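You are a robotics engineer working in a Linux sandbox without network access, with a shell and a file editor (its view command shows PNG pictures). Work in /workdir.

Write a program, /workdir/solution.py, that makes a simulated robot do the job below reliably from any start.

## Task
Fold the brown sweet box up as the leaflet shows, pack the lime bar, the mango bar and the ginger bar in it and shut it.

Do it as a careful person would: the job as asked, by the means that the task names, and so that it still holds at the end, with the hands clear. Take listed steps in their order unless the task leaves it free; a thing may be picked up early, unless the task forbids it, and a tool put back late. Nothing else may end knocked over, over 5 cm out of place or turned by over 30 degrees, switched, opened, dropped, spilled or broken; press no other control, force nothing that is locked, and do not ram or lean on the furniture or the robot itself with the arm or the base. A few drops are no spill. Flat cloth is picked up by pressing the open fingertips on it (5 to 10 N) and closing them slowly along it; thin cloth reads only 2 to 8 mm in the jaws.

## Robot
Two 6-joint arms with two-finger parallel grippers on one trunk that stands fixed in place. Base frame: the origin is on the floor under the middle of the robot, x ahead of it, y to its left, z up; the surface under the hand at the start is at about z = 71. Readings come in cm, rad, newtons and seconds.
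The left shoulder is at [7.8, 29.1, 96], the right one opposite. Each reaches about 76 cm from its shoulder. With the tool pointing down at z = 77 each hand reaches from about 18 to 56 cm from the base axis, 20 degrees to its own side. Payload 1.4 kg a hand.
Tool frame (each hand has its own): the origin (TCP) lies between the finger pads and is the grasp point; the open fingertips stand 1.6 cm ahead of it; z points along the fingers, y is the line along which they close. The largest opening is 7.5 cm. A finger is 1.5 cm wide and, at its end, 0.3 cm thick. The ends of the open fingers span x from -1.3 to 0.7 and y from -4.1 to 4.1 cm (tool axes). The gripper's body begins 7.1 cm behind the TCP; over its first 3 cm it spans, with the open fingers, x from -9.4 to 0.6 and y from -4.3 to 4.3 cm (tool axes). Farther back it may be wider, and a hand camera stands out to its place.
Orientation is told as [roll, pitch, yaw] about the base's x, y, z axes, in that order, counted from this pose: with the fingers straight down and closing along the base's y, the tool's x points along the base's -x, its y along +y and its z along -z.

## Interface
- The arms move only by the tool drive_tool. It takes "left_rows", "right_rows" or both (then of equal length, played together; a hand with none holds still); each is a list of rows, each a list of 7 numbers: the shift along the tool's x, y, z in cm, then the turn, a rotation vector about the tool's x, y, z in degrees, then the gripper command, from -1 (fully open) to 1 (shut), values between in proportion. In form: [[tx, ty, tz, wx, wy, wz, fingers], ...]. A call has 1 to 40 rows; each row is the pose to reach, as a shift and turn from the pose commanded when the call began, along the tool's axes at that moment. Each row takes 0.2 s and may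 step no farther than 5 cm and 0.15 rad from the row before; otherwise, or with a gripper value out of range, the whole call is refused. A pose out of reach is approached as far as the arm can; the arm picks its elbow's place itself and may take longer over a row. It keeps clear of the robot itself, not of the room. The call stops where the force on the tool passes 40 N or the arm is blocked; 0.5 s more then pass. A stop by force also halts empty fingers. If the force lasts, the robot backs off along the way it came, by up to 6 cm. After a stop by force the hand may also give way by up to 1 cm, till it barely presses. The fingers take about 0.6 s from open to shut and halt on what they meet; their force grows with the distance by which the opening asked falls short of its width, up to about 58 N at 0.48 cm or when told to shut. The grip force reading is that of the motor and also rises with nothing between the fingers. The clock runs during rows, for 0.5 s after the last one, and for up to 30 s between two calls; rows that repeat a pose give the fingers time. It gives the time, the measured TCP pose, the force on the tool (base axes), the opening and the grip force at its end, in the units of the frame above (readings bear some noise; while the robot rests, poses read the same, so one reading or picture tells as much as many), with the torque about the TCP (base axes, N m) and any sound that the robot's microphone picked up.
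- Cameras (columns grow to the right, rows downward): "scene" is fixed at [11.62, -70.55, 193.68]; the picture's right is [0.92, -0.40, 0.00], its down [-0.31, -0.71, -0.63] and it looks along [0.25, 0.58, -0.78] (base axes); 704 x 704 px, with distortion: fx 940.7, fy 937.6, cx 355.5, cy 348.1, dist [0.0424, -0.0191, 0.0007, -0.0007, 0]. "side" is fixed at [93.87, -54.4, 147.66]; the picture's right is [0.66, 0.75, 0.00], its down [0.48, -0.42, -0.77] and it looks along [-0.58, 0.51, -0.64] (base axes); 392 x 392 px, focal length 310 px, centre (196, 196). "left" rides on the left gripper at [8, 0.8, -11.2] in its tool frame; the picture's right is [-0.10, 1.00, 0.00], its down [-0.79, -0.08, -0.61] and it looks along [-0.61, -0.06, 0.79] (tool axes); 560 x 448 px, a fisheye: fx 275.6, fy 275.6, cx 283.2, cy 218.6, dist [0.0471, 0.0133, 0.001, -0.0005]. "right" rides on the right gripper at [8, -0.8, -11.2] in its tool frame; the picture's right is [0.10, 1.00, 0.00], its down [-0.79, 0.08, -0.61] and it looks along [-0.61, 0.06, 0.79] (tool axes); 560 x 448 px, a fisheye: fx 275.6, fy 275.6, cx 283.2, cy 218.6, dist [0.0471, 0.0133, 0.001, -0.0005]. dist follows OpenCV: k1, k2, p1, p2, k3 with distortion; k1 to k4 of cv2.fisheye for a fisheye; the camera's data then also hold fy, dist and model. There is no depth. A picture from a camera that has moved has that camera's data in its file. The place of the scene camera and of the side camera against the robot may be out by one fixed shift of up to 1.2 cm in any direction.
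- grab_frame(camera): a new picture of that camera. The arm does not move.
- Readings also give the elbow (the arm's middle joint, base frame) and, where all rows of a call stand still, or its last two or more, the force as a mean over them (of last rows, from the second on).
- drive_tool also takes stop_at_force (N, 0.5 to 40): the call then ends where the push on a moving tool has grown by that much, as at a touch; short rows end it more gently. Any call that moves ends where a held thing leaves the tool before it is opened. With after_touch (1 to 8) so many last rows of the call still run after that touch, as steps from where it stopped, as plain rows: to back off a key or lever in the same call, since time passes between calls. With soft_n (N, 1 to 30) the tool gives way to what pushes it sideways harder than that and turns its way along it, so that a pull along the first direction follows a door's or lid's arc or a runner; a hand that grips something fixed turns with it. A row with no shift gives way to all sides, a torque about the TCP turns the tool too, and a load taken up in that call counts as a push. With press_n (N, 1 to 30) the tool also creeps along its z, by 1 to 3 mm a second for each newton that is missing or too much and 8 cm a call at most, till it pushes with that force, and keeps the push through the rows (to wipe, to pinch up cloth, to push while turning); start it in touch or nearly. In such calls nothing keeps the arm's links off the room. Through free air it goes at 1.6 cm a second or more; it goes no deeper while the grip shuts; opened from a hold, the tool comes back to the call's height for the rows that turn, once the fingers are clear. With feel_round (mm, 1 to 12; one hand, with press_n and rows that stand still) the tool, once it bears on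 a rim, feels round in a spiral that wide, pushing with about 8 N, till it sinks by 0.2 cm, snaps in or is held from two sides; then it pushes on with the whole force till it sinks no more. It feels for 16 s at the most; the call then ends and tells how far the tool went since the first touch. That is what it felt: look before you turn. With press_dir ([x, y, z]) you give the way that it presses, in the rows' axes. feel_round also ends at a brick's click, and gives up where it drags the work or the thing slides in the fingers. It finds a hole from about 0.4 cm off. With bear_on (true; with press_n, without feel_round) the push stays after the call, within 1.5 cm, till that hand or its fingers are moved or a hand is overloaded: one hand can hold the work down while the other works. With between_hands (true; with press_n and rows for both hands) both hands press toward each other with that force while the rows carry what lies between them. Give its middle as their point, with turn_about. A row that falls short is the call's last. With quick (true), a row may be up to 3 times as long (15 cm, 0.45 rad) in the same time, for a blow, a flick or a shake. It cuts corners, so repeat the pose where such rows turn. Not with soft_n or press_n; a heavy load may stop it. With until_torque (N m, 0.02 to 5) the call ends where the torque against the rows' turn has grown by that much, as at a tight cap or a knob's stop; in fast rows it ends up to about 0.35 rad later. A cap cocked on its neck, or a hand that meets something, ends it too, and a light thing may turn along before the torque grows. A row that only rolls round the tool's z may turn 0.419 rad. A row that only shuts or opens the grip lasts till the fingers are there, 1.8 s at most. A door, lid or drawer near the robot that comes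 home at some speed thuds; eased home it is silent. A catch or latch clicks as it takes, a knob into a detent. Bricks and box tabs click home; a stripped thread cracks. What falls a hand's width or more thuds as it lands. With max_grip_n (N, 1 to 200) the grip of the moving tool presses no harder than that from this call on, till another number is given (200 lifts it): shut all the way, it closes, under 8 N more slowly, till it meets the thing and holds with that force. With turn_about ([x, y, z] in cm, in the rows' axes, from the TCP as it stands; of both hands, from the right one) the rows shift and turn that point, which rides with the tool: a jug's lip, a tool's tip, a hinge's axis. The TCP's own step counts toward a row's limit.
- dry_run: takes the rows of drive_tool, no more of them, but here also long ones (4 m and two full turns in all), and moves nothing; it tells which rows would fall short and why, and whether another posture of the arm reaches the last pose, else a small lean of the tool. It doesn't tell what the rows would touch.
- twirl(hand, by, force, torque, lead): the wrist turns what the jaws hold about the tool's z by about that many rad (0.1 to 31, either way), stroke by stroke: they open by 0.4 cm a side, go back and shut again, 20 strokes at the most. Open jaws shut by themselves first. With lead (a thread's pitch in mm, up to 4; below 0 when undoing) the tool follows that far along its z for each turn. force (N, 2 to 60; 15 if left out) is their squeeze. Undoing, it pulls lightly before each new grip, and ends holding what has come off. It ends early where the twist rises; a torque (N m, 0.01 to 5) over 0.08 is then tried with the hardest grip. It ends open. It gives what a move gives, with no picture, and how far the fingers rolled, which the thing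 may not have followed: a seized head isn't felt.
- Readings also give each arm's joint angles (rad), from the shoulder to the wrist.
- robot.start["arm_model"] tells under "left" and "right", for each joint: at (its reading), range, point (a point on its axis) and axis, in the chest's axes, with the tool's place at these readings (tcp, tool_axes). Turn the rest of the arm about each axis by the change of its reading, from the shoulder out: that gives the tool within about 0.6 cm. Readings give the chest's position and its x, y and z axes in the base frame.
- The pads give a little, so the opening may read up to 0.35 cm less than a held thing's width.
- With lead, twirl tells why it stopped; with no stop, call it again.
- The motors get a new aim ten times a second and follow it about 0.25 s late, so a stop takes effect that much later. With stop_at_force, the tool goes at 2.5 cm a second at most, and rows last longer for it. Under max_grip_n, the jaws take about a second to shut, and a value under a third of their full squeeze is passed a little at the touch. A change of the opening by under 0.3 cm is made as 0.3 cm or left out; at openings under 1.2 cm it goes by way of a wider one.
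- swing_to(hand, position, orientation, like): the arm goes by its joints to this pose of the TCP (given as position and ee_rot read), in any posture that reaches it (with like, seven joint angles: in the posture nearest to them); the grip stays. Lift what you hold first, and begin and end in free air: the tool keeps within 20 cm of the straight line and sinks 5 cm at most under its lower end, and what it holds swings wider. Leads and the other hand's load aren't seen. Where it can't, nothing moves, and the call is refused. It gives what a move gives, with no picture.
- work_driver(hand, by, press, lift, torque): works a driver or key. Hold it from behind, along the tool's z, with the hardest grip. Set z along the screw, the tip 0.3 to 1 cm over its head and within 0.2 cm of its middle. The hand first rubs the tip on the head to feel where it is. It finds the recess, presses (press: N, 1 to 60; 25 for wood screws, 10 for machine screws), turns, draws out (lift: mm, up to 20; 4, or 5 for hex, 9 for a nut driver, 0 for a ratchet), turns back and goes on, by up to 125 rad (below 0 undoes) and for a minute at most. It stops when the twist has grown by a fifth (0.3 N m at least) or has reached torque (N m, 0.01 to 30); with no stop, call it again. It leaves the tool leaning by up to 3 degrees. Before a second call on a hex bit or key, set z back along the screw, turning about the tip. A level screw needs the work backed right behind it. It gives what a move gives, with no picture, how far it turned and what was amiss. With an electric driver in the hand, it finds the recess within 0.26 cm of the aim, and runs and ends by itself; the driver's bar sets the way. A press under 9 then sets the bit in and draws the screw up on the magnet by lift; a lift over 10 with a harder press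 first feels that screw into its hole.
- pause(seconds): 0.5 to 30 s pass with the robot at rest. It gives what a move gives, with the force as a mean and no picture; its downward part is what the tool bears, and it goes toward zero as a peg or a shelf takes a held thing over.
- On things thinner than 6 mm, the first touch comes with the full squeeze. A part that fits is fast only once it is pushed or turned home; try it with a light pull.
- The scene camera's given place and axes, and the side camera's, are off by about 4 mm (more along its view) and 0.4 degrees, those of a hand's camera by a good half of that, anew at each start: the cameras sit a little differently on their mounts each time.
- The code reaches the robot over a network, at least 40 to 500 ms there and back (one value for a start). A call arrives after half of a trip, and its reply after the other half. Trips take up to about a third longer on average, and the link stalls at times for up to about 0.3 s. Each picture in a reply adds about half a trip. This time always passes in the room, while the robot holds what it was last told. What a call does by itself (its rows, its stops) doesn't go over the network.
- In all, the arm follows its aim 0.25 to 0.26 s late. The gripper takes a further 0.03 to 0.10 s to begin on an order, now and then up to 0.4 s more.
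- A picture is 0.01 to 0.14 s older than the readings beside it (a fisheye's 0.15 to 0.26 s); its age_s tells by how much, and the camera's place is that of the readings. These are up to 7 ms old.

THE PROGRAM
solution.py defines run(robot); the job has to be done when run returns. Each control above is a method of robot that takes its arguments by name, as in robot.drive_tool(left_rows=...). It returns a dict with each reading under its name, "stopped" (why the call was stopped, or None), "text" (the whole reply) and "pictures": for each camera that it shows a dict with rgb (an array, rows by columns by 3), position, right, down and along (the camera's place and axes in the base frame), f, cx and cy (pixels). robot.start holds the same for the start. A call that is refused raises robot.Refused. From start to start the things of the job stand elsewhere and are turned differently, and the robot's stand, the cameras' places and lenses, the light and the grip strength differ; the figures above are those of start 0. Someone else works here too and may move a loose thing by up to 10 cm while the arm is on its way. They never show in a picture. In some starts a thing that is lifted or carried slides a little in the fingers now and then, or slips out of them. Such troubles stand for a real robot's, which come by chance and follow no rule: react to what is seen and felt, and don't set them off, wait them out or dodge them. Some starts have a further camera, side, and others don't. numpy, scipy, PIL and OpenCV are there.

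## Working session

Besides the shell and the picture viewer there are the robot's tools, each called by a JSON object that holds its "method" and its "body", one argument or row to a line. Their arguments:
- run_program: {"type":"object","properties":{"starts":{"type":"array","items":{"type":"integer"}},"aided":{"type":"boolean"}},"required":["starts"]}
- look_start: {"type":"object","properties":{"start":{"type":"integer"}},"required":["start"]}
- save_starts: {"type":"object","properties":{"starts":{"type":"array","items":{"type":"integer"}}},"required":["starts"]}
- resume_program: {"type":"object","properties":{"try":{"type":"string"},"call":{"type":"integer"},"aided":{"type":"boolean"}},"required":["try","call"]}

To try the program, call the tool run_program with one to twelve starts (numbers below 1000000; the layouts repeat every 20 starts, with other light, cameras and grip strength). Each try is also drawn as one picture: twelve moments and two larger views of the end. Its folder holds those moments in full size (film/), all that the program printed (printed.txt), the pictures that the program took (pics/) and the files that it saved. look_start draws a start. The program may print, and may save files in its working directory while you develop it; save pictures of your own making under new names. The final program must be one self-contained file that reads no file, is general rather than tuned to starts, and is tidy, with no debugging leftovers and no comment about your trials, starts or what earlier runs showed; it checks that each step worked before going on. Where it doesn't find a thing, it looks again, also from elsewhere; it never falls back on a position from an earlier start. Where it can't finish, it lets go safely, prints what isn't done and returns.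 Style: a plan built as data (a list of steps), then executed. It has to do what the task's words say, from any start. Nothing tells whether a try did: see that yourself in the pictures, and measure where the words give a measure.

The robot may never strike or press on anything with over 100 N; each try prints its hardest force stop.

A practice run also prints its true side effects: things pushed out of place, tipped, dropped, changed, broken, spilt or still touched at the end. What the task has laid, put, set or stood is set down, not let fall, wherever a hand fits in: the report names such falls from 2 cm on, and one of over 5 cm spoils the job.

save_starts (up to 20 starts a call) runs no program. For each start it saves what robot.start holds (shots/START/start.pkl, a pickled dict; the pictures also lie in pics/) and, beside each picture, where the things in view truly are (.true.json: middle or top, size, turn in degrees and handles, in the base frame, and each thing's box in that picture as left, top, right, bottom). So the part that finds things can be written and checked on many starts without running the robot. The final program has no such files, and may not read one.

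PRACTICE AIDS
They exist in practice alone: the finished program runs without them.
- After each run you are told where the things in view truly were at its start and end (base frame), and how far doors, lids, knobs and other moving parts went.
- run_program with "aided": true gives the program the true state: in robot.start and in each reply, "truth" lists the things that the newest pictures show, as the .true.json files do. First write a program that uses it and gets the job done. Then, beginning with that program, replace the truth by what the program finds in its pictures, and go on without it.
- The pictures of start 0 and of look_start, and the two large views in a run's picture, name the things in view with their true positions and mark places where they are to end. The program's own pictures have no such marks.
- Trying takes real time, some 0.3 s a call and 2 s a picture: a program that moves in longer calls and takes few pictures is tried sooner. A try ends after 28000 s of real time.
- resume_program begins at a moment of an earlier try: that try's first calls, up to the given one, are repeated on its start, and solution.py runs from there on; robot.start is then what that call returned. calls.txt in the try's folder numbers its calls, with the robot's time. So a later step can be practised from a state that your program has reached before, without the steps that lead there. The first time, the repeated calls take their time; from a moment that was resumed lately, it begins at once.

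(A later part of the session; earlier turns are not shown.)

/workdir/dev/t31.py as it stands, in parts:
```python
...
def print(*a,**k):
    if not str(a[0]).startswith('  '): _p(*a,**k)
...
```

```bash
cd /workdir && dev/st.sh 073_start6 up lift | cut -c1-220 | head -48; echo; dev/st.sh 073_start2 up raise | cut -c1-220 | head -24; dev/st.sh 072_start11 up | cut -c1-200 | head -12
```

```text
== up @912 t=2243.2
 r. force [-0.68 1.46 -0.75] miss [-0.13 0.05 0.08] #919 true {}
 force [-0.67 2.12 -1. ] miss [-0.05 -0.07 -0.2 ] #920 true {iw: 33.3, fw: 5.5}
 force [-0.34 2.55 -1.52] miss [-0.03 -0.06 -0.15] #924 true {iw: 40.6, wt: 5.5, fw: 5.7}
 force [-0.34 3.86 -1.18] miss [-0.02 0.15 0.08] #926 true {iw: 43.2, wt: 6.4, fw: 9.3}
 force [-0.29 4.9 0.9 ] miss [0.15 0.13 0.13] #930 true {iw: 47.1, wt: 9.0, fw: 17.9}
 force [-0.14 4.66 -1.86] miss [-0.01 0.93 0.54] #933 true {iw: 57.4, wt: 9.9, fw: 16.2}
 force [-0.34 4.32 -1.39] miss [0.14 1.78 1.53] #936 true {iw: 45.0, wt: 5.7, fw: 14.2}
 force [-0.26 3.67 -2.45] miss [0.16 2.56 1.73] #938 true {iw: 55.5, wt: 7.3}
 r tip [-0.16 -12.51 0.17] gap 0.0 #938 true {iw: 55.5, wt: 7.3}
 #943r (40.0 17.7 -11) fw 0/6 iw 43/32
 #946r (40.0 17.7 -11) fw 0/6 iw 43/32
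 force [-0.64 1.46 -1.09] miss [-0.06 -0.05 -0.06] #950 true {iw: 32.1, fw: 6.5}
 force [-0.33 1.88 -1.8 ] miss [-0.08 -0.13 -0.25] #954 true {iw: 36.3, fw: 11.3}
 force [-0.3 3.09 -1.74] miss [0.03 0.19 0.11] #955 true {wt: 3.9, fw: 11.5}
 force [-0.34 2.61 2. ] miss [0.14 0.04 0.09] #959 true {wt: 5.0, fw: 23.3}
 force [-0.11 4.73 -1.64] miss [0.08 0.86 0.56] #961 true {wt: 5.7, fw: 24.0}
 force [-0.17 4.26 -2.19] miss [0.16 1.88 1.33] #962 true {wt: 4.9, fw: 16.4}
 force [-0.22 3.64 -2.63] miss [0.16 2.7 1.72] #963 true {iw: 55.7, wt: 7.4}
 r tip [-0.16 -12.65 0.18] gap 0.0 #963 true {iw: 55.7, wt: 7.4}
 #967r (40.1 17.8 -11) fw 0/9 iw 48/32
 #970r (40.0 17.8 -11) fw 0/9 iw 48/32
 force [-0.74 1.38 -0.85] miss [-0. -0.02 -0.1 ] #975 true {iw: 34.3, fw: 11.4}
 force [-0.64 2.12 -0.71] miss [0.12 0.11 0.16] #976 true {iw: 39.3, wt: 3.4, fw: 12.9}
 force [0.18 3.1 1.28] miss [0.22 0.03 0.06] #980 true {iw: 39.3, wt: 4.5, fw: 24.1}
 force [-0.21 4.84 -0.68] miss [0.07 0.76 0.71] #984 true {iw: 35.1, wt: 4.0, fw: 25.5}
 force [-0.31 4.32 -1.7 ] miss [0.06 1.36 1.14] #987 true {wt: 4.1, iw: 38.3, fw: 23.0}
 force [-0.28 3.72 -2.05] miss [0.13 1.4 1.15] #988 true {wt: 4.7, iw: 40.1, fw: 23.6}
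 r tip [-0.13 -11.35 0.75] gap 0.0 #988 true {wt: 4.7, iw: 40.1, fw: 23.6}
 #992r (40.1 18.0 -11) fw 0/11 iw 85~15/32
 #995r (40.0 18.0 -11) fw 0/11 iw 50/32
 #998r (40.0 18.0 -11) fw 0/11 iw 50/32
 force [-0.37 1.62 -1.2 ] miss [0.15 0. -0.03] #1003 true {iw: 33.1, fw: 12.0}
 force [-0.12 1.97 -0.37] miss [0.15 0.07 0.13] #1005 true {iw: 38.1, fw: 14.5}
 force [-0.67 2.99 1.19] miss [0. 0.07 0.15] #1009 true {iw: 38.3, wt: 3.6, fw: 24.4}
 force [-0.31 4.82 -1.13] miss [0.15 0.72 0.58] #1011 true {iw: 34.1, wt: 3.5, fw: 27.5}
 force [-0.21 4.33 -1.59] miss [0.17 1.26 1.09] #1014 true {wt: 3.9, iw: 36.0, fw: 25.9}
 force [-0.24 3.73 -1.91] miss [0.13 1.34 1.15] #1015 true {wt: 4.1, iw: 38.6, fw: 25.8}
 r tip [-0.13 -11.29 0.75] gap 0.0 #1015 true {wt: 4.1, iw: 38.6, fw: 25.8}
 #1019r (40.1 18.1 -11) fw 0/12 iw 57/32
 crease inner wall: inner wall does not stay folded #1026l (40.2 17.9 -10) fw 0/12 iw 58/32
 #1029l (40.1 18.0 -10) fw 0/12 iw 59/32
 hold l tip [-0.09 1.77 0.3 ] gap 0.0 #1035r (40.1 18.1 -10) fw 0/12 iw 58/32
 force [-1.04 2.48 -0.98] miss [-0.13 -0.17 -0.06] #1040 true {iw: 38.1, wt: 3.3, fw: 17.1}
 force [0.45 4.24 -0.14] miss [0.34 0.13 0.19] #1044 true {iw: 39.6, wt: 4.2, fw: 23.0}
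 force [-0.02 4.81 -1.3 ] miss [0.02 0.76 0.58] #1046 true {iw: 35.9, wt: 4.0, fw: 26.6}
 force [-0.26 4.28 -2.05] miss [0.06 1.67 1.23] #1049 true {iw: 41.0, wt: 4.3, fw: 20.1}


== up @538 t=1179.1
 r. force [-0.41 2.33 -1.39] miss [-0.12 0.09 0.07] #545 true {}
 force [-0.37 2.69 -1.28] miss [-0.11 0.06 -0.14] #546 true {fw: 5.2}
 force [-0.09 3. -1.23] miss [-0.12 -0.05 -0.28] #549 true {iw: 42.4, wt: 5.3, fw: 6.7}
 force [-0.06 3.96 -1.1 ] miss [-0.1 0.22 -0.17] #551 true {iw: 50.1, wt: 7.6, fw: 7.2}
 force [-0.06 4.3 -1.62] miss [-0.06 0.3 -0.02] #552 true {iw: 66.2, wt: 10.8, fw: 5.7}
 force [-0.28 4.67 -1.8 ] miss [-0.04 0.32 0.18] #556 true {iw: 90.0, wt: 10.9, fw: 6.8}
 force [-0.26 4.17 -2.46] miss [-0.03 0.52 0.32] #557 true {iw: 116.1, wt: 10.9}
 force [-0.18 3.54 -2.95] miss [-0.01 0.67 0.33] #558 true {iw: 138.3, wt: 10.1}
 r tip [0.01 -10.63 1.57] gap 0.02 #558 true {iw: 138.3, wt: 10.1}
 #562r (40.4 17.6 -10) iw 79/80

== lift @563 t=1220.1
 r. r tip [-2.62 -11.1 5.13] gap 0.24 #571 true {iw: 52.9, fw: 41.5}
 #578r (40.2 17.6 -10) fw 21/21 iw 65/64


== up @438 t=873.1
 r. r tip [-0.15 -12.93 0.46] gap 0.0 #444 true {iw: 55.6, wt: 7.4}
 r. r. r tip [-0.14 -13.01 0.49] gap 0.0 #454 true {iw: 55.5, wt: 7.4}
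 r. r. r tip [-0.21 -13.02 0.51] gap 0.0 #464 true {iw: 55.6, wt: 7.5}
 r. r. r tip [-0.22 -13.03 0.52] gap 0.0 #474 true {iw: 55.3, wt: 7.5}
 r. crease inner wall: inner wall does not stay folded l. l. hold l tip [-0.27 1.81 0.41] gap 0.0 r. r tip [-0.2 -12.98 0.48] gap 0.0 #497 true {iw: 55.5, wt: 7.3}
 r. r. r tip [-0.17 -13.08 0.52] gap 0.0 #507 true {iw: 56.6, wt: 7.6}
 r. r. r tip [-0.1 -13.09 0.48] gap 0.0 #517 true {iw: 56.1, wt: 7.4}
 r. r. r tip [-0.12 -13.13 0.49] gap 0.0 #527 true {iw: 56.1, wt: 7.5}
 r. crease inner wall: inner wall does not stay folded #538l (41.0 18.7 -8) rs 75/73
 l. #549l (40.0 17.8 -10) lfe 79/83 rs 76/73
```

```bash
cd /workdir && dev/st.sh 073_start19 liftlid | cut -c1-220 | head -70; cat src/n_bars.py
```

```text
== liftlid @1249 t=2588.6
 r. hold r tip [0.55 1.21 0.32] gap 0.0 l. #1269l (42.3 11.0 -14) bw 16/17



# ---------------------------------------------------------------- the bars

BAR = np.array([9.6, 3.6, 1.7])
BAR_WEIGHT = 0.6
# A wrapper's colour, as the logarithms of red over green and of green over blue.
WRAPPERS = {'lime': (-0.46, 0.96), 'mango': (0.59, 1.32), 'ginger': (1.1, 0.36)}
CORNERS = np.array([(x, y, z) for x in (-0.5, 0.5) for y in (-0.5, 0.5) for z in (-0.5, 0.5)])


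class Bar:
    """A bar that lies on its face or on its side."""

    def __init__(self, middle, yaw, size):
        self.middle, self.yaw, self.size = np.asarray(middle, float), yaw, size

    def corners(self):
        return self.middle + (CORNERS * self.size) @ turn(EZ, self.yaw).T

    def lies_like(self, other):
        return np.linalg.norm(self.middle - other.middle) < 0.8 and abs(wrap(2 * (self.yaw - other.yaw))) < 8 and self.size[1] == other.size[1]

    def fills(self, arm):
        """Whether the jaws stand as wide as the bar is."""
        return abs(arm.opening - self.size[1]) < 0.6


def wrapper_patches(rgb, name):
    """The outlines of the patches that have a wrapper's colour, the largest first."""
    red, green, blue = cv2.split(cv2.GaussianBlur(rgb.astype(np.float32), (0, 0), 0.8) + 5)
    colour, wanted = np.dstack([np.log(red / green), np.log(green / blue)]), np.array(WRAPPERS[name])
    depth = np.maximum(colour @ wanted / (wanted @ wanted), 1)
    mask = np.linalg.norm((colour - depth[..., None] * wanted) * (1.3, 1), axis=2) < 0.45
    mask = cv2.morphologyEx(cv2.dilate(mask.astype(np.uint8), np.ones((2, 2))), cv2.MORPH_OPEN, np.ones((3, 3)))
    patches = cv2.findContours(mask, cv2.RETR_EXTERNAL, cv2.CHAIN_APPROX_NONE)[0]
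    return [p[:, 0] - 0.5 for p in sorted(patches, key=cv2.contourArea, reverse=True)[:6] if cv2.contourArea(p) > 40]


def fit_bar(outline, eye, size, table, in_sight):
    """The bar whose shadow, cast from the camera on the outline's plane, matches it. Gives the misfit too."""
    (x, y), (a, b), yaw = cv2.minAreaRect(outline[:, :2].astype(np.float32))
    around = np.array([(cos(angle), sin(angle)) for angle in (yaw + np.add.outer([0, 90, 180, 270], [-12, 0, 12])).ravel()])
    distance = np.linalg.norm(outline.mean(0) - eye)
    reach, weight = (outline[:, :2] @ around.T).max(0) + 0.003 * distance, np.ones(len(around))

    def spans(v):
        rays = Bar(v[:3], 10 * v[3], size).corners() - eye
        return (eye + rays * (outline[0, 2] - eye[2]) / rays[:, 2:])[:, :2] @ around.T

    def misfit(v):
        over = spans(v).max(0) - reach
        return np.r_[over * np.where(over > 0, weight, 1), 0.03 * distance * (v[2] - size[2] / 2 - table - 0.6)]

    v = np.array([x, y, table + 0.6 + size[2] / 2, (yaw + 90 * (a < b)) / 10])
    for _ in range(3):
        weight = np.where(in_sight(Bar(v[:3], 10 * v[3], size).corners()), 1, 0.02)[spans(v).argmax(0)]
        v = least_squares(misfit, v).x
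    return np.sqrt((misfit(v) ** 2).sum() / weight.sum()) + (weight.mean() < 0.5), Bar(v[:3], 10 * v[3], size)


def see_bar(rig, name):
    """Where the right hand's newest picture shows a bar, or None."""
    world, arm = rig.world, rig.arms['right']
    view, (R, eye) = rig.view, arm.camera(arm.errors)
    table, (panel_R, panel_t) = world.origin[2] - HALF_CARD, world.panels()

    def in_sight(points):
        hidden = BLANK.depth(R.T @ panel_R, (panel_t - eye) @ R, (points - eye) @ R, 0)[0] > 0.5
        return (view.read(view.open, view.project((points - eye) @ R)) > 0.9) & ~hidden

    rays = [view.rays(patch) @ R.T for patch in wrapper_patches(view.picture['rgb'], name)]
    patches = [eye + ray * (table + 2 - eye[2]) / ray[:, 2:] for ray in rays if ray[:, 2].max() < -0.2]
    fits = []
    for patch in patches[:3]:
        near = [other for other in patches if np.linalg.norm(other - patch.mean(0), axis=1).max() < 10]
        for outline in [patch] + [np.vstack(near)] * (len(near) > 1):
            for size, doubt in ((BAR, 0), (BAR[[0, 2, 1]], 0.05)):
                misfit, bar = fit_bar(outline, eye, size, table, in_sight)
                if -0.7 < bar.middle[2] - size[2] / 2 - table < 2.7:
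                    fits.append((misfit + doubt, bar))
    misfit, bar = min(fits, key=lambda fit: fit[0], default=(1, None))
    rig.misfit = misfit  # DEV
    return bar if misfit < 0.3 else None


def find_bar(rig, name):
    """Looks for a bar from where the hand is, and then from one place after another."""
    world, arm = rig.world, rig.arms['right']
    for place in (None, (46, -16), world.at(0, -8, 0)[:2], (53, -22), (38, -12), (42, -28)):
        if place is not None:
            tip = np.r_[place, world.origin[2] + 12]
            views = [Way(tip, leaning(azimuth, tilt, 0), OPEN) for tilt in (12, 22) for azimuth in (70, 45)]
            rig.travel('right', rig.choose('right', [([way], -0.02 * k, way) for k, way in enumerate(views)], 'a view of the bars'), 8)
        rig.look('right')
        bar = see_bar(rig, name)
        if bar is not None:
            return bar
    raise Failed(f'the {name} bar is not to be seen')


def is_packed(world, bar):
    """Whether a bar lies on the base, clear of where the wings and the lid's flap come down."""
    x, y, z = world.local(bar.corners()).T
    return np.abs(x).max() < 6.75 and y.min() > -5.3 and y.max() < 7 and z.min() < 0.95


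def round_bar(world, bar, tilt, aslant, gap):
    """Fingers on both sides of a bar, leaning along it toward the lid and aslant away from the robot."""
    azimuth = world.yaw + 90 + wrap(2 * (bar.yaw - world.yaw - 90)) / 2
    R = turn(turn(EZ, azimuth)[:, 0], -aslant) @ leaning(azimuth, tilt, 0)
    return Way(bar.middle + (bar.size[2] / 2 - 0.95 + 1.3 * sin(aslant)) * EZ, R, gap)


def pick_bar(rig, name, bar):
    """Takes a bar up gently. Gives it as it lay and the grasp, or None if the fingers do not hold it."""
    world, arm = rig.world, rig.arms['right']
    for _ in range(4):
        room = 0.8 if np.abs(world.local(bar.middle)[:2]).max() < 7 else 2.0
        options = []
        for tilt in (24, 30, 15):
            for aslant in (0, 5, 10, 15, 20):
                grasp = round_bar(world, bar, tilt, aslant, bar.size[1] + room)
                if grasp.clearance(world.rims()) > 0.1:
                    options.append(([grasp, grasp.moved(7 * EZ)], -0.015 * aslant - 0.002 * abs(tilt - 24), grasp))
        grasp = rig.choose('right', options, f'the {name} bar')
        rig.travel('right', grasp.moved(6 * EZ), over=8)
        before, bar = bar, find_bar(rig, name)
        if bar.lies_like(before) and np.linalg.norm(rig.here('right').tip - grasp.tip) < 6.5:
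            break
    else:
        return None
    grasp = grasp.moved(bar.middle - before.middle)
    print('    bar', name, bar.middle, round(bar.yaw), bar.size, round(rig.misfit, 2), truth_of(rig).get(name + ' bar', {}).get('centre'))  # DEV
    rig.move('right', [grasp.moved(2 * EZ), grasp], speed=1.5, rest=2, max_grip_n=5)
    rig.move('right', [grasp.moved(gap=0)], rest=9)
    where(rig, 'right', 'grip'); print(arm.grip)  # DEV
    high = grasp.moved((world.origin[2] + 5.7 + bar.size[2] / 2 - bar.middle[2]) * EZ, 0, BAR_WEIGHT * EZ)
    if bar.fills(arm) and rig.move('right', [high], speed=1.5, hitches=0) and bar.fills(arm):
        return bar, grasp
    rig.move('right', [Way(*arm.pose(), bar.size[1] + room)], rest=3)
    rig.move('right', [high.moved(gap=bar.size[1] + room, force=(0, 0, 0))], speed=1.5)
    return None


def plan_laying(rig, bar, x):
    world, options = rig.world, []
    for tilt in (24, 30, 36):
        laid = round_bar(world, Bar(world.at(x, 0.9, HALF_CARD + bar.size[2] / 2), world.yaw + 90, bar.size), tilt, 0, 0)
        options.append(([laid, laid.moved(5.6 * EZ)], -0.002 * tilt, laid))
    return rig.choose('right', options, 'the inside of the box')


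def set_bar_down(rig, bar, laid):
    """Lowers the held bar to a place, lets it go and draws the fingers up."""
    arm, more = rig.arms['right'], np.zeros(3)
    if bar.fills(arm):
        rig.move('right', [laid.moved(5.6 * EZ, 0, BAR_WEIGHT * EZ)], speed=1.5, hitches=0)
        more = rig.guide('right', [laid.moved(2.2 * EZ, 0, BAR_WEIGHT * EZ)], 1.5, speed=1.5, hitches=0) * (1, 1, 0)
    if bar.fills(arm):
        rig.move('right', [laid.moved(-0.1 * EZ, 0, more - 0.5 * EZ)], speed=0.7, rest=2, hitches=0)
        where(rig, 'right', 'laid')  # DEV
    here = Way(*arm.pose(), bar.size[1] + 0.5, more)
    rig.move('right', [here], rest=4)
    rig.move('right', [here.moved((laid.tip[2] + height - here.tip[2]) * EZ) for height in (2, 7)], speed=1.2)


def lay_bar(rig, bar, grasp, x):
    """Carries the held bar low over the front wall and lays it in the box, or else back where it lay."""
    arm = rig.arms['right']
    arm.carried = CORNERS * (11, 4.2, 2.6) @ turn(EY, 24).T
    try:
        laid = plan_laying(rig, bar, x)
        for _ in range(3):
            held = rig.move('right', [laid.moved(5.6 * EZ, force=BAR_WEIGHT * EZ)], speed=2.0, hitches=0)
            rig.look('right')
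            before, laid = laid, plan_laying(rig, bar, x)
            if not held or np.linalg.norm(laid.tip - before.tip) < 1.5:
                break
    except Failed:
        laid = grasp
        raise
    finally:
        arm.carried = None
        set_bar_down(rig, bar, laid)
        rig.world.stir(0.15, 0.7)


def pack_bar(rig, name, x):
    """Packs a bar at an x of the box, or farther to the left where the one before needs the room."""
    x = np.clip(min([x] + [other - 4.35 for other in rig.packed]), x - 0.6, x)
    for _ in range(5):
        bar = find_bar(rig, name)
        print('    seen', name, rig.world.local(bar.middle), round(wrap(bar.yaw - rig.world.yaw)), round(rig.misfit, 2), truth_of(rig).get(name + ' bar', {}).get('centre'))  # DEV
        if is_packed(rig.world, bar):
            rig.packed.append(rig.world.local(bar.middle)[0])
            return
        held = pick_bar(rig, name, bar)
        if held:
            lay_bar(rig, *held, x)
    raise Failed(f'the {name} bar is not in the box')
```

```bash
cd /workdir && sed -n '/== lime/,$p' runs/073_start19/out.txt | cut -c1-210 | head -70; cat src/j_slide.py src/m_lid.py src/o_shut.py
```

```text
== lime @1280 t=2669.9
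   #1281  left hand out of reach, approached as far as the arm can=row 6 (row 6: joint 4 at its end (1 is at the shoulder); short by 0.8 cm and 0.035 rad)
  #1286 r 0.70/173 box 42.7 10.8 -14 err(0.2 -0.4 -0.1 -0 t0)
    seen lime [  6.75 -21.82   1.06] 99 0.14 [43.5, -10.9, 74.7]
  #1289 r WIDE 0.64/73 box 43.7 20.5 -12 err(1.2 9.3 -0.2 2 t0)
  #1292 r 0.56/59 box 43.6 20.6 -11 err(1.1 9.4 -0.2 3 t0)
    bar lime [ 42.91 -11.18  73.86] 86 [9.6 3.6 1.7] 0.09 [43.5, -10.9, 74.7]
    grip r tip [  5.64 -31.23   1.08] z [-0.05  0.41 -0.91] dq [-0.1 -0.4  0.1  0.  -0.2  0.1] gap 3.58
4.2
      force [ 0.14 -0.05  1.74] miss [0.11 0.07 0.19]    #1298 true {}
    laid r tip [  5.39 -31.45   1.08] z [-0.05  0.4  -0.92] dq [ 0.  -0.8  0.3  0.8  0.2  0.1] gap 3.58
pack the lime bar: the right hand cannot reach the inside of the box
  #1305 l WIDE 0.75/163 box 42.4 10.9 -14 err(-0.1 -0.3 -0.2 -0 t0) rlw 102/96
  #1308 r NOT SEEN 0.33/26 box 42.4 10.9 -14 err(-0.1 -0.3 -0.2 -0 t0) rlw 102/96
    seen lime [  5.51 -22.37   1.13] 100 0.26 [42.9, -11.0, 74.7]
  #1311 r WIDE 0.63/52 box 44.7 22.3 -14 err(2.2 11.1 -0.2 0 t0)
  #1314 r NOT SEEN WIDE 0.58/61 box 44.7 22.3 -14 err(2.2 11.1 -0.2 0 t0)
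    bar lime [ 42.22 -11.33  73.88] 86 [9.6 3.6 1.7] 0.09 [42.9, -11.0, 74.7]
    grip r tip [  5.42 -33.41   1.1 ] z [-0.07  0.4  -0.91] dq [-0.2 -0.6  0.3  0.1 -0.  -0. ] gap 3.58
8.0
      force [-0.01 -0.3   2.07] miss [0.   0.   0.12]    #1321 true {}
    laid r tip [  5.12 -33.64   1.11] z [-0.07  0.39 -0.92] dq [-0.1 -0.9  0.4  1.   0.2  0.1] gap 3.58
pack the lime bar: the right hand cannot reach the inside of the box
  #1328 l WIDE 0.66/178 box 42.2 11.0 -14 err(-0.3 -0.2 -0.2 0 t0) lf 69/65 llw 97/94
  #1331 r NOT SEEN 0.38/26 box 42.2 11.0 -14 err(-0.3 -0.2 -0.2 0 t0) lf 69/65
    seen lime [  4.64 -22.8    1.12] 99 0.27 [41.9, -11.2, 74.7]
  #1334 r 0.53/70 box 42.1 10.9 -14 err(-0.4 -0.3 -0.2 0 t0) lf 69/65
  #1337 r NOT SEEN WIDE 0.55/60 box 42.1 10.9 -14 err(-0.4 -0.3 -0.2 0 t0) lf 69/65
    bar lime [ 41.37 -11.34  73.93] 86 [9.6 3.6 1.7] 0.08 [41.9, -11.2, 74.7]
    grip r tip [  4.53 -21.72   1.15] z [-0.07  0.4  -0.91] dq [ 0.  -0.3 -0.   0.2 -0.1  0.2] gap 3.58
9.2
  #1344 r 0.55/157 box 42.2 10.9 -14 err(-0.3 -0.3 -0.2 0 t0)
      force [-0.18 -0.39  2.04] miss [0.05 0.04 0.4 ]    #1347 true {}
    laid r tip [4.06 0.36 0.63] z [-0.01  0.39 -0.92] dq [ 0.1 -0.4  0.8  0.7  0.2  0.3] gap 3.58
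  #1352 r 0.63/171 box 42.4 11.0 -14 err(-0.1 -0.2 -0.2 0 t0) rlw 103/96
    seen lime [ 3.82 -0.63  1.25] 90 0.09 [46.1, 10.2, 74.1]
  #1355 r 0.61/177 box 42.4 11.0 -14 err(-0.1 -0.2 -0.2 0 t0) rlw 103/96
    bar lime [45.98  9.18 74.11] 77 [9.6 3.6 1.7] 0.11 [46.1, 10.2, 74.1]
    grip r tip [ 3.76 -1.05  0.63] z [-0.01  0.4  -0.92] dq [-0.   0.2  0.6 -0.5 -0.1 -0. ] gap 3.6
6.1
  #1362 r 0.57/157 box 42.4 11.0 -14 err(-0.1 -0.2 -0.2 0 t0) rlw 103/96
      force [-0.12 -0.28  2.07] miss [0.04 0.15 0.22]    #1366 true {'rlw': 96.4}
    laid r tip [4.12 0.38 0.62] z [-0.01  0.39 -0.92] dq [-0.  -0.5  1.2  0.3  0.1  0.2] gap 3.58
  #1371 r 0.65/170 box 42.4 11.1 -14 err(-0.1 -0.2 -0.2 0 t0) rlw 103/96
    seen lime [3.93 1.17 0.87] 89 0.1 [46.6, 11.3, 74.1]
== mango @1372 t=2844.1
  #1374 r 0.64/171 box 42.4 11.1 -14 err(-0.1 -0.2 -0.2 0 t0) rlw 103/96
  #1377 r NOT SEEN 0.45/71 box 42.4 11.1 -14 err(-0.1 -0.2 -0.2 0 t0) lf 69/65
    seen mango [ 14.2  -20.37   0.99] 100 0.12 [51.5, -11.5, 74.7]
  #1380 r 0.54/84 box 42.4 11.0 -14 err(-0.1 -0.3 -0.1 0 t0) lf 69/65
    bar mango [ 51.16 -12.02  73.97] 86 [9.6 3.6 1.7] 0.1 [51.5, -11.5, 74.7]
    grip r tip [ 14.22 -20.35   1.1 ] z [-0.07  0.4  -0.91] dq [-0.3 -0.2 -0.2  0.3  0.   0.1] gap 3.58
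6.0
  #1386 r 0.64/145 box 42.3 11.0 -14 err(-0.2 -0.3 -0.1 0 t0)
      force [ 0.01 -0.42  2.04] miss [ 0.01 -0.05  0.11]    #1390 true {}
    laid r tip [-0.51  0.19  0.6 ] z [-0.    0.38 -0.92] dq [-0.2 -0.1  0.3  1.2  0.3  0.1] gap 3.58
  #1395 r 0.67/167 box 42.4 10.9 -14 err(-0.2 -0.4 -0.1 -0 t0)
    seen mango [-0.73  0.03  1.17] 91 0.07 [41.9, 11.9, 74.1]
== ginger @1396 t=2888.6
  #1398 r 0.68/171 box 42.4 10.9 -14 err(-0.2 -0.4 -0.1 -0 t0)
  #1401 r NOT SEEN 0.42/72 box 42.4 10.9 -14 err(-0.2 -0.4 -0.1 -0 t0) lf 69/65
    seen ginger [ 22.22 -18.78   1.08] 101 0.13 [59.5, -12.1, 74.7]
  #1405 r NOT SEEN 0.46/80 box 42.4 10.9 -14 err(-0.2 -0.4 -0.1 -0 t0) lf 69/65
    bar ginger [ 59.34 -12.62  73.96] 86 [9.6 3.6 1.7] 0.08 [59.5, -12.1, 74.7]
    grip r tip [ 22.42 -18.54   1.28] z [-0.    0.42 -0.91] dq [-0.1  0.6 -2.   1.4 -0.4 -0. ] gap 3.67
5.4
  #1411 r 0.69/128 box 42.3 10.9 -14 err(-0.3 -0.4 -0.1 -0 t0)
      force [-0.29 -0.04  0.65] miss [-0.21 -0.03 -0.03]    #1413 true {}
    laid r tip [-4.86  1.03  1.09] z [-0.    0.42 -0.91] dq [-0.1 -0.4  0.2 -0.3 -0.3 -0.3] gap 3.61
  #1418 r 0.68/163 box 41.7 10.9 -15 err(-0.3 -0.4 -0.1 0 t0)


# ---------------------------------------------------------------- sliding the box

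def drag_box(rig, x, y):
    """Presses the shut fingers on the base and drags the box to a place."""
    world, arm = rig.world, rig.arms['left']

    def plan():
        point = world.at(np.clip(44 - world.origin[0], -3, 1.5), 0, HALF_CARD)
        way = Way(point, leaning(heading(point - arm.points[0]), 0, 0), 0)
        return [[way.moved(8 * EZ), way.moved(EZ), way.moved(-0.3 * EZ), way.moved(force=-10 * EZ)]]

    for _ in range(5):
        ways, = rig.approach('left', plan)
        shift = np.r_[(x, y) - world.origin[:2], 0]
        if np.linalg.norm(shift) < 1.3:
            return
        rig.move('left', ways[1:2], max_grip_n=10)
        rig.move('left', ways[2:], speed=0.8)
        before, pull = arm.pose()[0], 2.0
        for _ in range(4):
            rig.move('left', [ways[-1].moved(shift, force=pull * unit(shift) - 10 * EZ)], speed=0.7)
            short = (before + shift - arm.pose()[0]) @ unit(shift)
            if short < 0.4:
                break
            pull += min(1.5 * short, 2)
        world.x[:2] += (arm.pose()[0] - before)[:2]
        rig.lift_off('left')
        world.stir(1.2, 3)
    raise Failed('the blank does not come along')


def slide_box(rig, x, y, yaw):
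    """Takes the box by its near side and slides it to where both hands reach it."""
    world = rig.world

    def plan():
        options = []
        point, out, normal = world.spot('left side', 1.8)
        for flip in (1, -1):
            grasp = Way(point, frame(-out, flip * normal), 0)
            carry = []
            for s in np.linspace(0, 1, 6):
                Q = turn(EZ, s * (yaw - world.yaw))
                middle = world.origin + s * np.array([x - world.origin[0], y - world.origin[1], 0])
                carry.append(Way(middle + Q @ (point - world.origin) + 0.25 * EZ, Q @ grasp.R, 0))
            options.append(([grasp, carry[-1]], 0, [grasp.moved(5 * out, 3.5), grasp.moved(gap=3.5), grasp] + carry))
        return [rig.choose('left', options, 'the near side')]

    for _ in range(4):
        ways, = rig.approach('left', plan)
        if np.hypot(x - world.origin[0], y - world.origin[1]) < 1.2 and abs(yaw - world.yaw) < 4:
            return
        rig.move('left', ways[:2], speed=1.5, max_grip_n=18)
        rig.move('left', ways[2:3], rest=7)
        rig.move('left', ways[3:] + [ways[-1].moved(-0.25 * EZ)], speed=1.0, spin=0.06)
        rig.move('left', [ways[-1].moved(-0.25 * EZ, 3.5)], rest=3)
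        rig.move('left', [ways[-1].moved(-5 * ways[-1].R[:, 2], 3.5)], speed=1.5)
        world.x[[0, 1, 3]] = x, y, np.radians(yaw)
        world.stir(1, 4)
    raise Failed('the box does not come along')


def place_box(rig):
    """Brings the box to the place where it is wanted, unless it is near enough."""
    world, (x, y, yaw, slack, twist) = rig.world, rig.place
    if world.origin[0] > x - 1.3 and np.linalg.norm((x, y) - world.origin[:2]) < slack and abs(yaw - world.yaw) < twist:
        return
    rig.park('right')
    if world.angle('left side') > 65:
        slide_box(rig, x, y, yaw)
    else:
        drag_box(rig, x, y)


# ---------------------------------------------------------------- the lid

LID_LENGTH = 13.3


def lift_lid(rig):
    """Takes the near wing by its faces and swings the lid up by it till the back wall's crease gives."""
    world = rig.world

    def holding(flip, lean, angle, gap=0.0, lift=0.0):
        point, out, normal = world.spot('left lid wing', 1.4, 1.0, {'back wall': angle})
        _, along, up = world.spot('lid', 0, changed={'back wall': angle})
        return Way(point, frame(-out * cos(lean) - along * sin(lean), flip * normal), gap, lift * up)

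    def plan():
        start, options = world.angle('back wall'), []
        for flip in (1, -1):
            for lean in (28, 20, 12):
                around = holding(flip, lean, start, 3.5)
                lift = [holding(flip, lean, angle, 0, np.interp(angle, (start, start + 20), (0, 2.3))) for angle in np.linspace(start, 44, 9)]
                if around.clearance(world.rims(['left lid wing'])) > 0.2:
                    options.append((lift[::4], 0.003 * lean, ([around.moved(-6 * around.R[:, 2]), around], lift)))
        return rig.choose('left', options, 'the lid')

    def act(down, lift):
        rig.move('left', down, speed=1.5, max_grip_n=18)
        rig.move('left', lift[:1], rest=6)
        rig.move('left', lift[1:], speed=0.8, spin=0.06)
        rig.wait(4)
        rig.move('left', [way.moved(force=(0, 0, 0)) for way in lift[-2:4:-1]], speed=1.0, spin=0.06)
        rig.move('left', [Way(*rig.arms['left'].pose(), 3.5)], rest=3)
        rig.lift_off('left', 6)
        world.stir(0.5)
        world.expect('back wall', 19, 8)
        world.expect('lid', 0, 6)

    rig.achieve('left', plan, act, lambda: world.beyond('back wall', 13), 'the lid does not come up')


def behind_lid(world, R, gap, back, lid, radius, push=0.0):
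    """The upper fingertip on the lid as it stands at these angles; an open lower one stays behind the back wall."""
    lower = -gap * R[:, 1] * np.sign(R[2, 1])
    if gap > 0 and lid > 20:
        radius = min(radius, (lower @ world.axes[:, 1] - 0.1) / sin(lid))
    point, out, normal = world.spot('lid', radius, changed={'back wall': back, 'lid': lid})
    fingers = FINGERS @ R.T
    reach = (fingers[fingers @ out < LID_LENGTH - radius] @ normal).max() + HALF_CARD
    return Way(point - reach * normal + lower / 2, R, gap, push * normal, point)


def plan_lid(rig, arc, gap=0.0):
    """Ways that bring the left fingers behind the lid, and push it along an arc of (back wall, lid, radius, push)."""
    world, options = rig.world, []
    back, lid = world.angle('back wall'), world.angle('lid')
    edge, _, normal = world.spot('lid', LID_LENGTH)
    for tilt in (38, 33) if gap else (48, 42, 36):
        for azimuth in (-90, -75, -60):
            for roll in (-90,) if gap else (-135, -110, -90):
                R = leaning(world.yaw + azimuth, tilt, roll)
                near = behind_lid(world, R, gap, back, lid, 12).moved(-1.2 * normal)
                far = near.moved(max(0, (edge - near.at) @ world.axes[:, 1] + 1.8) * world.axes[:, 1] + EZ)
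                push = [behind_lid(world, R, gap, *step) for step in arc if step[0] + step[1] > back + lid + 5 or step is arc[-1]]
                if (np.vstack([FINGERS, HAND_POINTS[2:]]) @ R.T + near.tip)[:, 2].min() > world.origin[2] + 0.8:
                    options.append(([far, near] + push[::2], 0.003 * tilt - 0.001 * azimuth - 0.0005 * abs(roll + 90), ([far, near], push)))
    return rig.choose('left', options, 'the lid')


def raise_back(rig):
    """Pushes the lid from behind till the back wall stands and the lid's own crease has given."""
    world = rig.world
    arc = [(25, 0, 11.5, 0.5), (37, 0, 10.5, 1), (50, 2, 9, 1.5), (65, 4, 8, 2.5), (78, 6, 7.5, 3), (90, 10, 7.5, 3.5), (90, 25, 7.5, 3.5)]

    def act(down, push):
        rig.move('left', down, speed=1.5, max_grip_n=10)
        rig.move('left', push, speed=1.0)
        peek(rig, 'right')  # DEV
        rig.wait(4)
        rig.move('left', [way.moved(force=(0, 0, 0)) for way in push[::-1]] + down[::-1], speed=1.5)
        world.stir(0.5)
        world.expect('back wall', 46, 8)
        world.expect('lid', 10, 8)

    rig.achieve('left', lambda: plan_lid(rig, arc), act, lambda: world.beyond('back wall', 38), 'the back wall does not stay up')


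# ---------------------------------------------------------------- shutting the box

TUCKED = 106


def on_flap(world, R, lid, flap, push=0.0):
    """Shut fingertips on the outer face of the lid's flap."""
    point, _, normal = world.spot('lid flap', 2.9, changed={'lid': lid, 'lid flap': flap})
    return Way(point - 0.35 * normal, R, 0, push * normal)


def tuck_in(rig):
    """The left hand lowers the lid and backs the box up, while the right one pushes the flap in behind the front wall."""
    world, across = rig.world, rig.world.axes[:, 1]
    arc = [(58, 12, 11.5, 0.6), (72, 15, 10.5, 1), (86, 20, 9.5, 1.5), (90, 35, 8, 1.8), (90, 50, 6.2, 2.2), (90, 62, 6, 2.4)]

    def strokes(flip, tilt):
        return [[facing(world, flip, y, z, tilt) for y, z in ((-10, 6), (-7.7, 3.5), (-11, 4), (-11, 10), (-5.7, 5.5))]]

    def backing(lid, push, against):
        way = behind_lid(world, lower[0].R, OPEN, 89, lid, 9, push)
        return way.moved(force=way.force - against * across)

    rig.travel('right', plan_front(rig, strokes, 'the front wall')[0][0], over=8)
    fence, = rig.approach('right', lambda: plan_front(rig, strokes, 'the front wall'))
    rig.move('right', fence[1:2], speed=1.0, max_grip_n=10)
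    down, lower = rig.approach('left', lambda: plan_lid(rig, arc, OPEN))
    rig.move('left', down, speed=1.5)
    rig.move('left', lower, speed=1.0)
    left, right = rig.guide('left', lower[-1:], 2, speed=0.8), np.zeros(3)
    rig.move('right', fence[2:4], speed=1.5)
    world.stir(0.3, 1)
    world.expect('back wall', 89, 1)
    world.expect('lid', 63, 6)
    rig.look('right')
    start, rest = world.angle('lid'), world.angle('lid flap')
    rig.move('right', [on_flap(world, fence[0].R, start, rest - 25)], speed=1.2)
    steps = [(start, flap) for flap in np.linspace(rest + 5, TUCKED, 5)] + [(lid, TUCKED) for lid in np.linspace(start, 74.5, 5)[1:]]
    for lid, flap in steps:
        force = np.clip(flap - rest, 5, 38) / 6
        right = rig.guide('right', [on_flap(world, fence[0].R, lid, flap, force)], 4, right, speed=0.7)
        left = rig.guide('left', [backing(lid, 2.4, 0.6 * force)], 4, left, speed=0.7)
    rig.guide('left', [backing(79, 4, 3)], 5, left, speed=0.7)
    rig.move('left', [backing(79, 4, 0)], speed=1.0)
    here = Way(*rig.arms['right'].pose(), 0)
    rig.move('right', [here.moved(-height * here.R[:, 2]) for height in (1, 5)], speed=1.0)
    rig.lift_off('left', 7)
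    world.stir(0.5, 2)
    world.expect('back wall', 85, 3)
    world.expect('lid flap', 94, 5)
    rig.measure('right', 'lid', 82, 6)
    rig.park('left')


def press_lid(rig):
    """Presses the lid home by its front edge."""
    world = rig.world

    def strokes(flip, tilt):
        _, y, z = world.local(world.spot('lid', 11.8)[0])
        return [[facing(world, flip, y, z + 2.5, tilt), facing(world, flip, -4.4, 4.95, tilt, press=3)]]

    ways, = rig.approach('right', lambda: plan_front(rig, strokes, 'the lid'))
    rig.move('right', ways, speed=0.8, max_grip_n=10)
    rig.insist('right', ways[-1], -EZ, 12)
    where(rig, 'right', 'pressed'); peek(rig, 'right')  # DEV
    rig.wait(4)
    rig.lift_off('right', 7)
    rig.wait(3)
    world.stir(0.3, 1)
    world.expect('back wall', 87.5, 1)
    world.expect('lid flap', 87, 2)
    rig.measure('right', 'lid', 92, 5)


def shut_box(rig):
    world = rig.world

    def lowered():
        return world.angle('back wall') + world.angle('lid')

    for _ in range(3):
        if lowered() < 160:
            tuck_in(rig)
        if lowered() >= 160:
            press_lid(rig)
        if lowered() > 175 and world.doubt('lid') < 4:
            return
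    raise Failed('the lid does not stay shut')
```

```bash
cd /workdir && cat > dev/wide.py <<'E'
import re,sys,glob,math
for d in sorted(sum((glob.glob(f'runs/{r}_start*') for r in sys.argv[1:]),[])):
    step=''; prev=None; base=None
    for l in open(d+'/out.txt'):
        if l.startswith('=='): step=l.split()[1]
        m=re.match(r'\s+#(\d+) ([lr]) (NOT SEEN )?(WIDE )?([\d.]+)/(\d+) box (\S+) (\S+) (\S+) err\((\S+) (\S+) (\S+) (\S+)',l)
        if not m: continue
        n,h,ns,w,sh,seen,x,y,yaw,ex,ey,ez,eyaw=m.groups(); x,y,ex,ey=map(float,(x,y,ex,ey))
        if w and prev and step!='find':
            mv=math.hypot(x-prev[0],y-prev[1]); e=math.hypot(ex-base[0],ey-base[1])
            if mv>1.5 or e>1.5 or ns: print(d[5:],step,n,h,'NS' if ns else '',sh,seen,f'moved {mv:.1f} err {e:.1f} yaw {eyaw}', 'BAD' if e>1.5 else '')
        if not w and not ns and float(sh)>0.7: base=(ex,ey)
        if base is None: base=(ex,ey)
        prev=(x,y)
E
python3 dev/wide.py 072 073 | grep -v "072_start16 roll" | head -70
```

```text
072_start0 roll 530 l  0.92 152 moved 4.6 err 0.0 yaw 0 
072_start11 side 111 l  0.94 124 moved 3.9 err 0.1 yaw 0 
072_start16 lbe 296 l  0.73 148 moved 1.8 err 0.2 yaw -0 
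072_start16 rbe 319 l  0.87 134 moved 1.5 err 1.5 yaw 0 BAD
072_start9 side 99 l  0.92 99 moved 4.4 err 0.2 yaw -1 
072_start9 lime 947 r NS 0.60 69 moved 0.0 err 0.0 yaw -0 
073_start0 side 76 l  0.95 115 moved 2.8 err 0.1 yaw -0 
073_start0 far2 511 l  0.83 119 moved 1.6 err 0.1 yaw -1 
073_start0 roll 1065 l NS 0.46 61 moved 0.0 err 0.4 yaw 0 
073_start0 roll 1126 l NS 0.60 137 moved 0.0 err 0.1 yaw 0 
073_start0 roll 1144 l NS 0.61 136 moved 0.0 err 0.0 yaw 0 
073_start0 roll 1150 l NS 0.60 138 moved 0.0 err 0.0 yaw 0 
073_start1 far2 769 l  0.86 106 moved 1.6 err 0.0 yaw -0 
073_start11 far2 432 l  0.79 133 moved 1.6 err 0.1 yaw -1 
073_start11 far2 518 l  0.79 134 moved 1.6 err 0.2 yaw -0 
073_start11 far2 604 l  0.80 135 moved 1.6 err 0.1 yaw -1 
073_start19 far2 475 l  0.82 115 moved 1.9 err 0.2 yaw 1 
073_start19 lime 1289 r  0.64 73 moved 9.8 err 9.5 yaw 2 BAD
073_start19 lime 1305 l  0.75 163 moved 9.8 err 0.2 yaw -0 
073_start19 lime 1311 r  0.63 52 moved 11.6 err 11.4 yaw 0 BAD
073_start19 lime 1314 r NS 0.58 61 moved 0.0 err 11.4 yaw 0 BAD
073_start19 lime 1328 l  0.66 178 moved 11.6 err 0.2 yaw 0 
073_start19 lime 1337 r NS 0.55 60 moved 0.0 err 0.4 yaw 0 
073_start6 far2 336 l  0.87 118 moved 1.5 err 0.1 yaw -0 
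073_start6 far2 428 l  0.86 118 moved 1.6 err 0.1 yaw -0 
073_start6 far2 492 l  0.86 113 moved 1.7 err 0.1 yaw -0 
```

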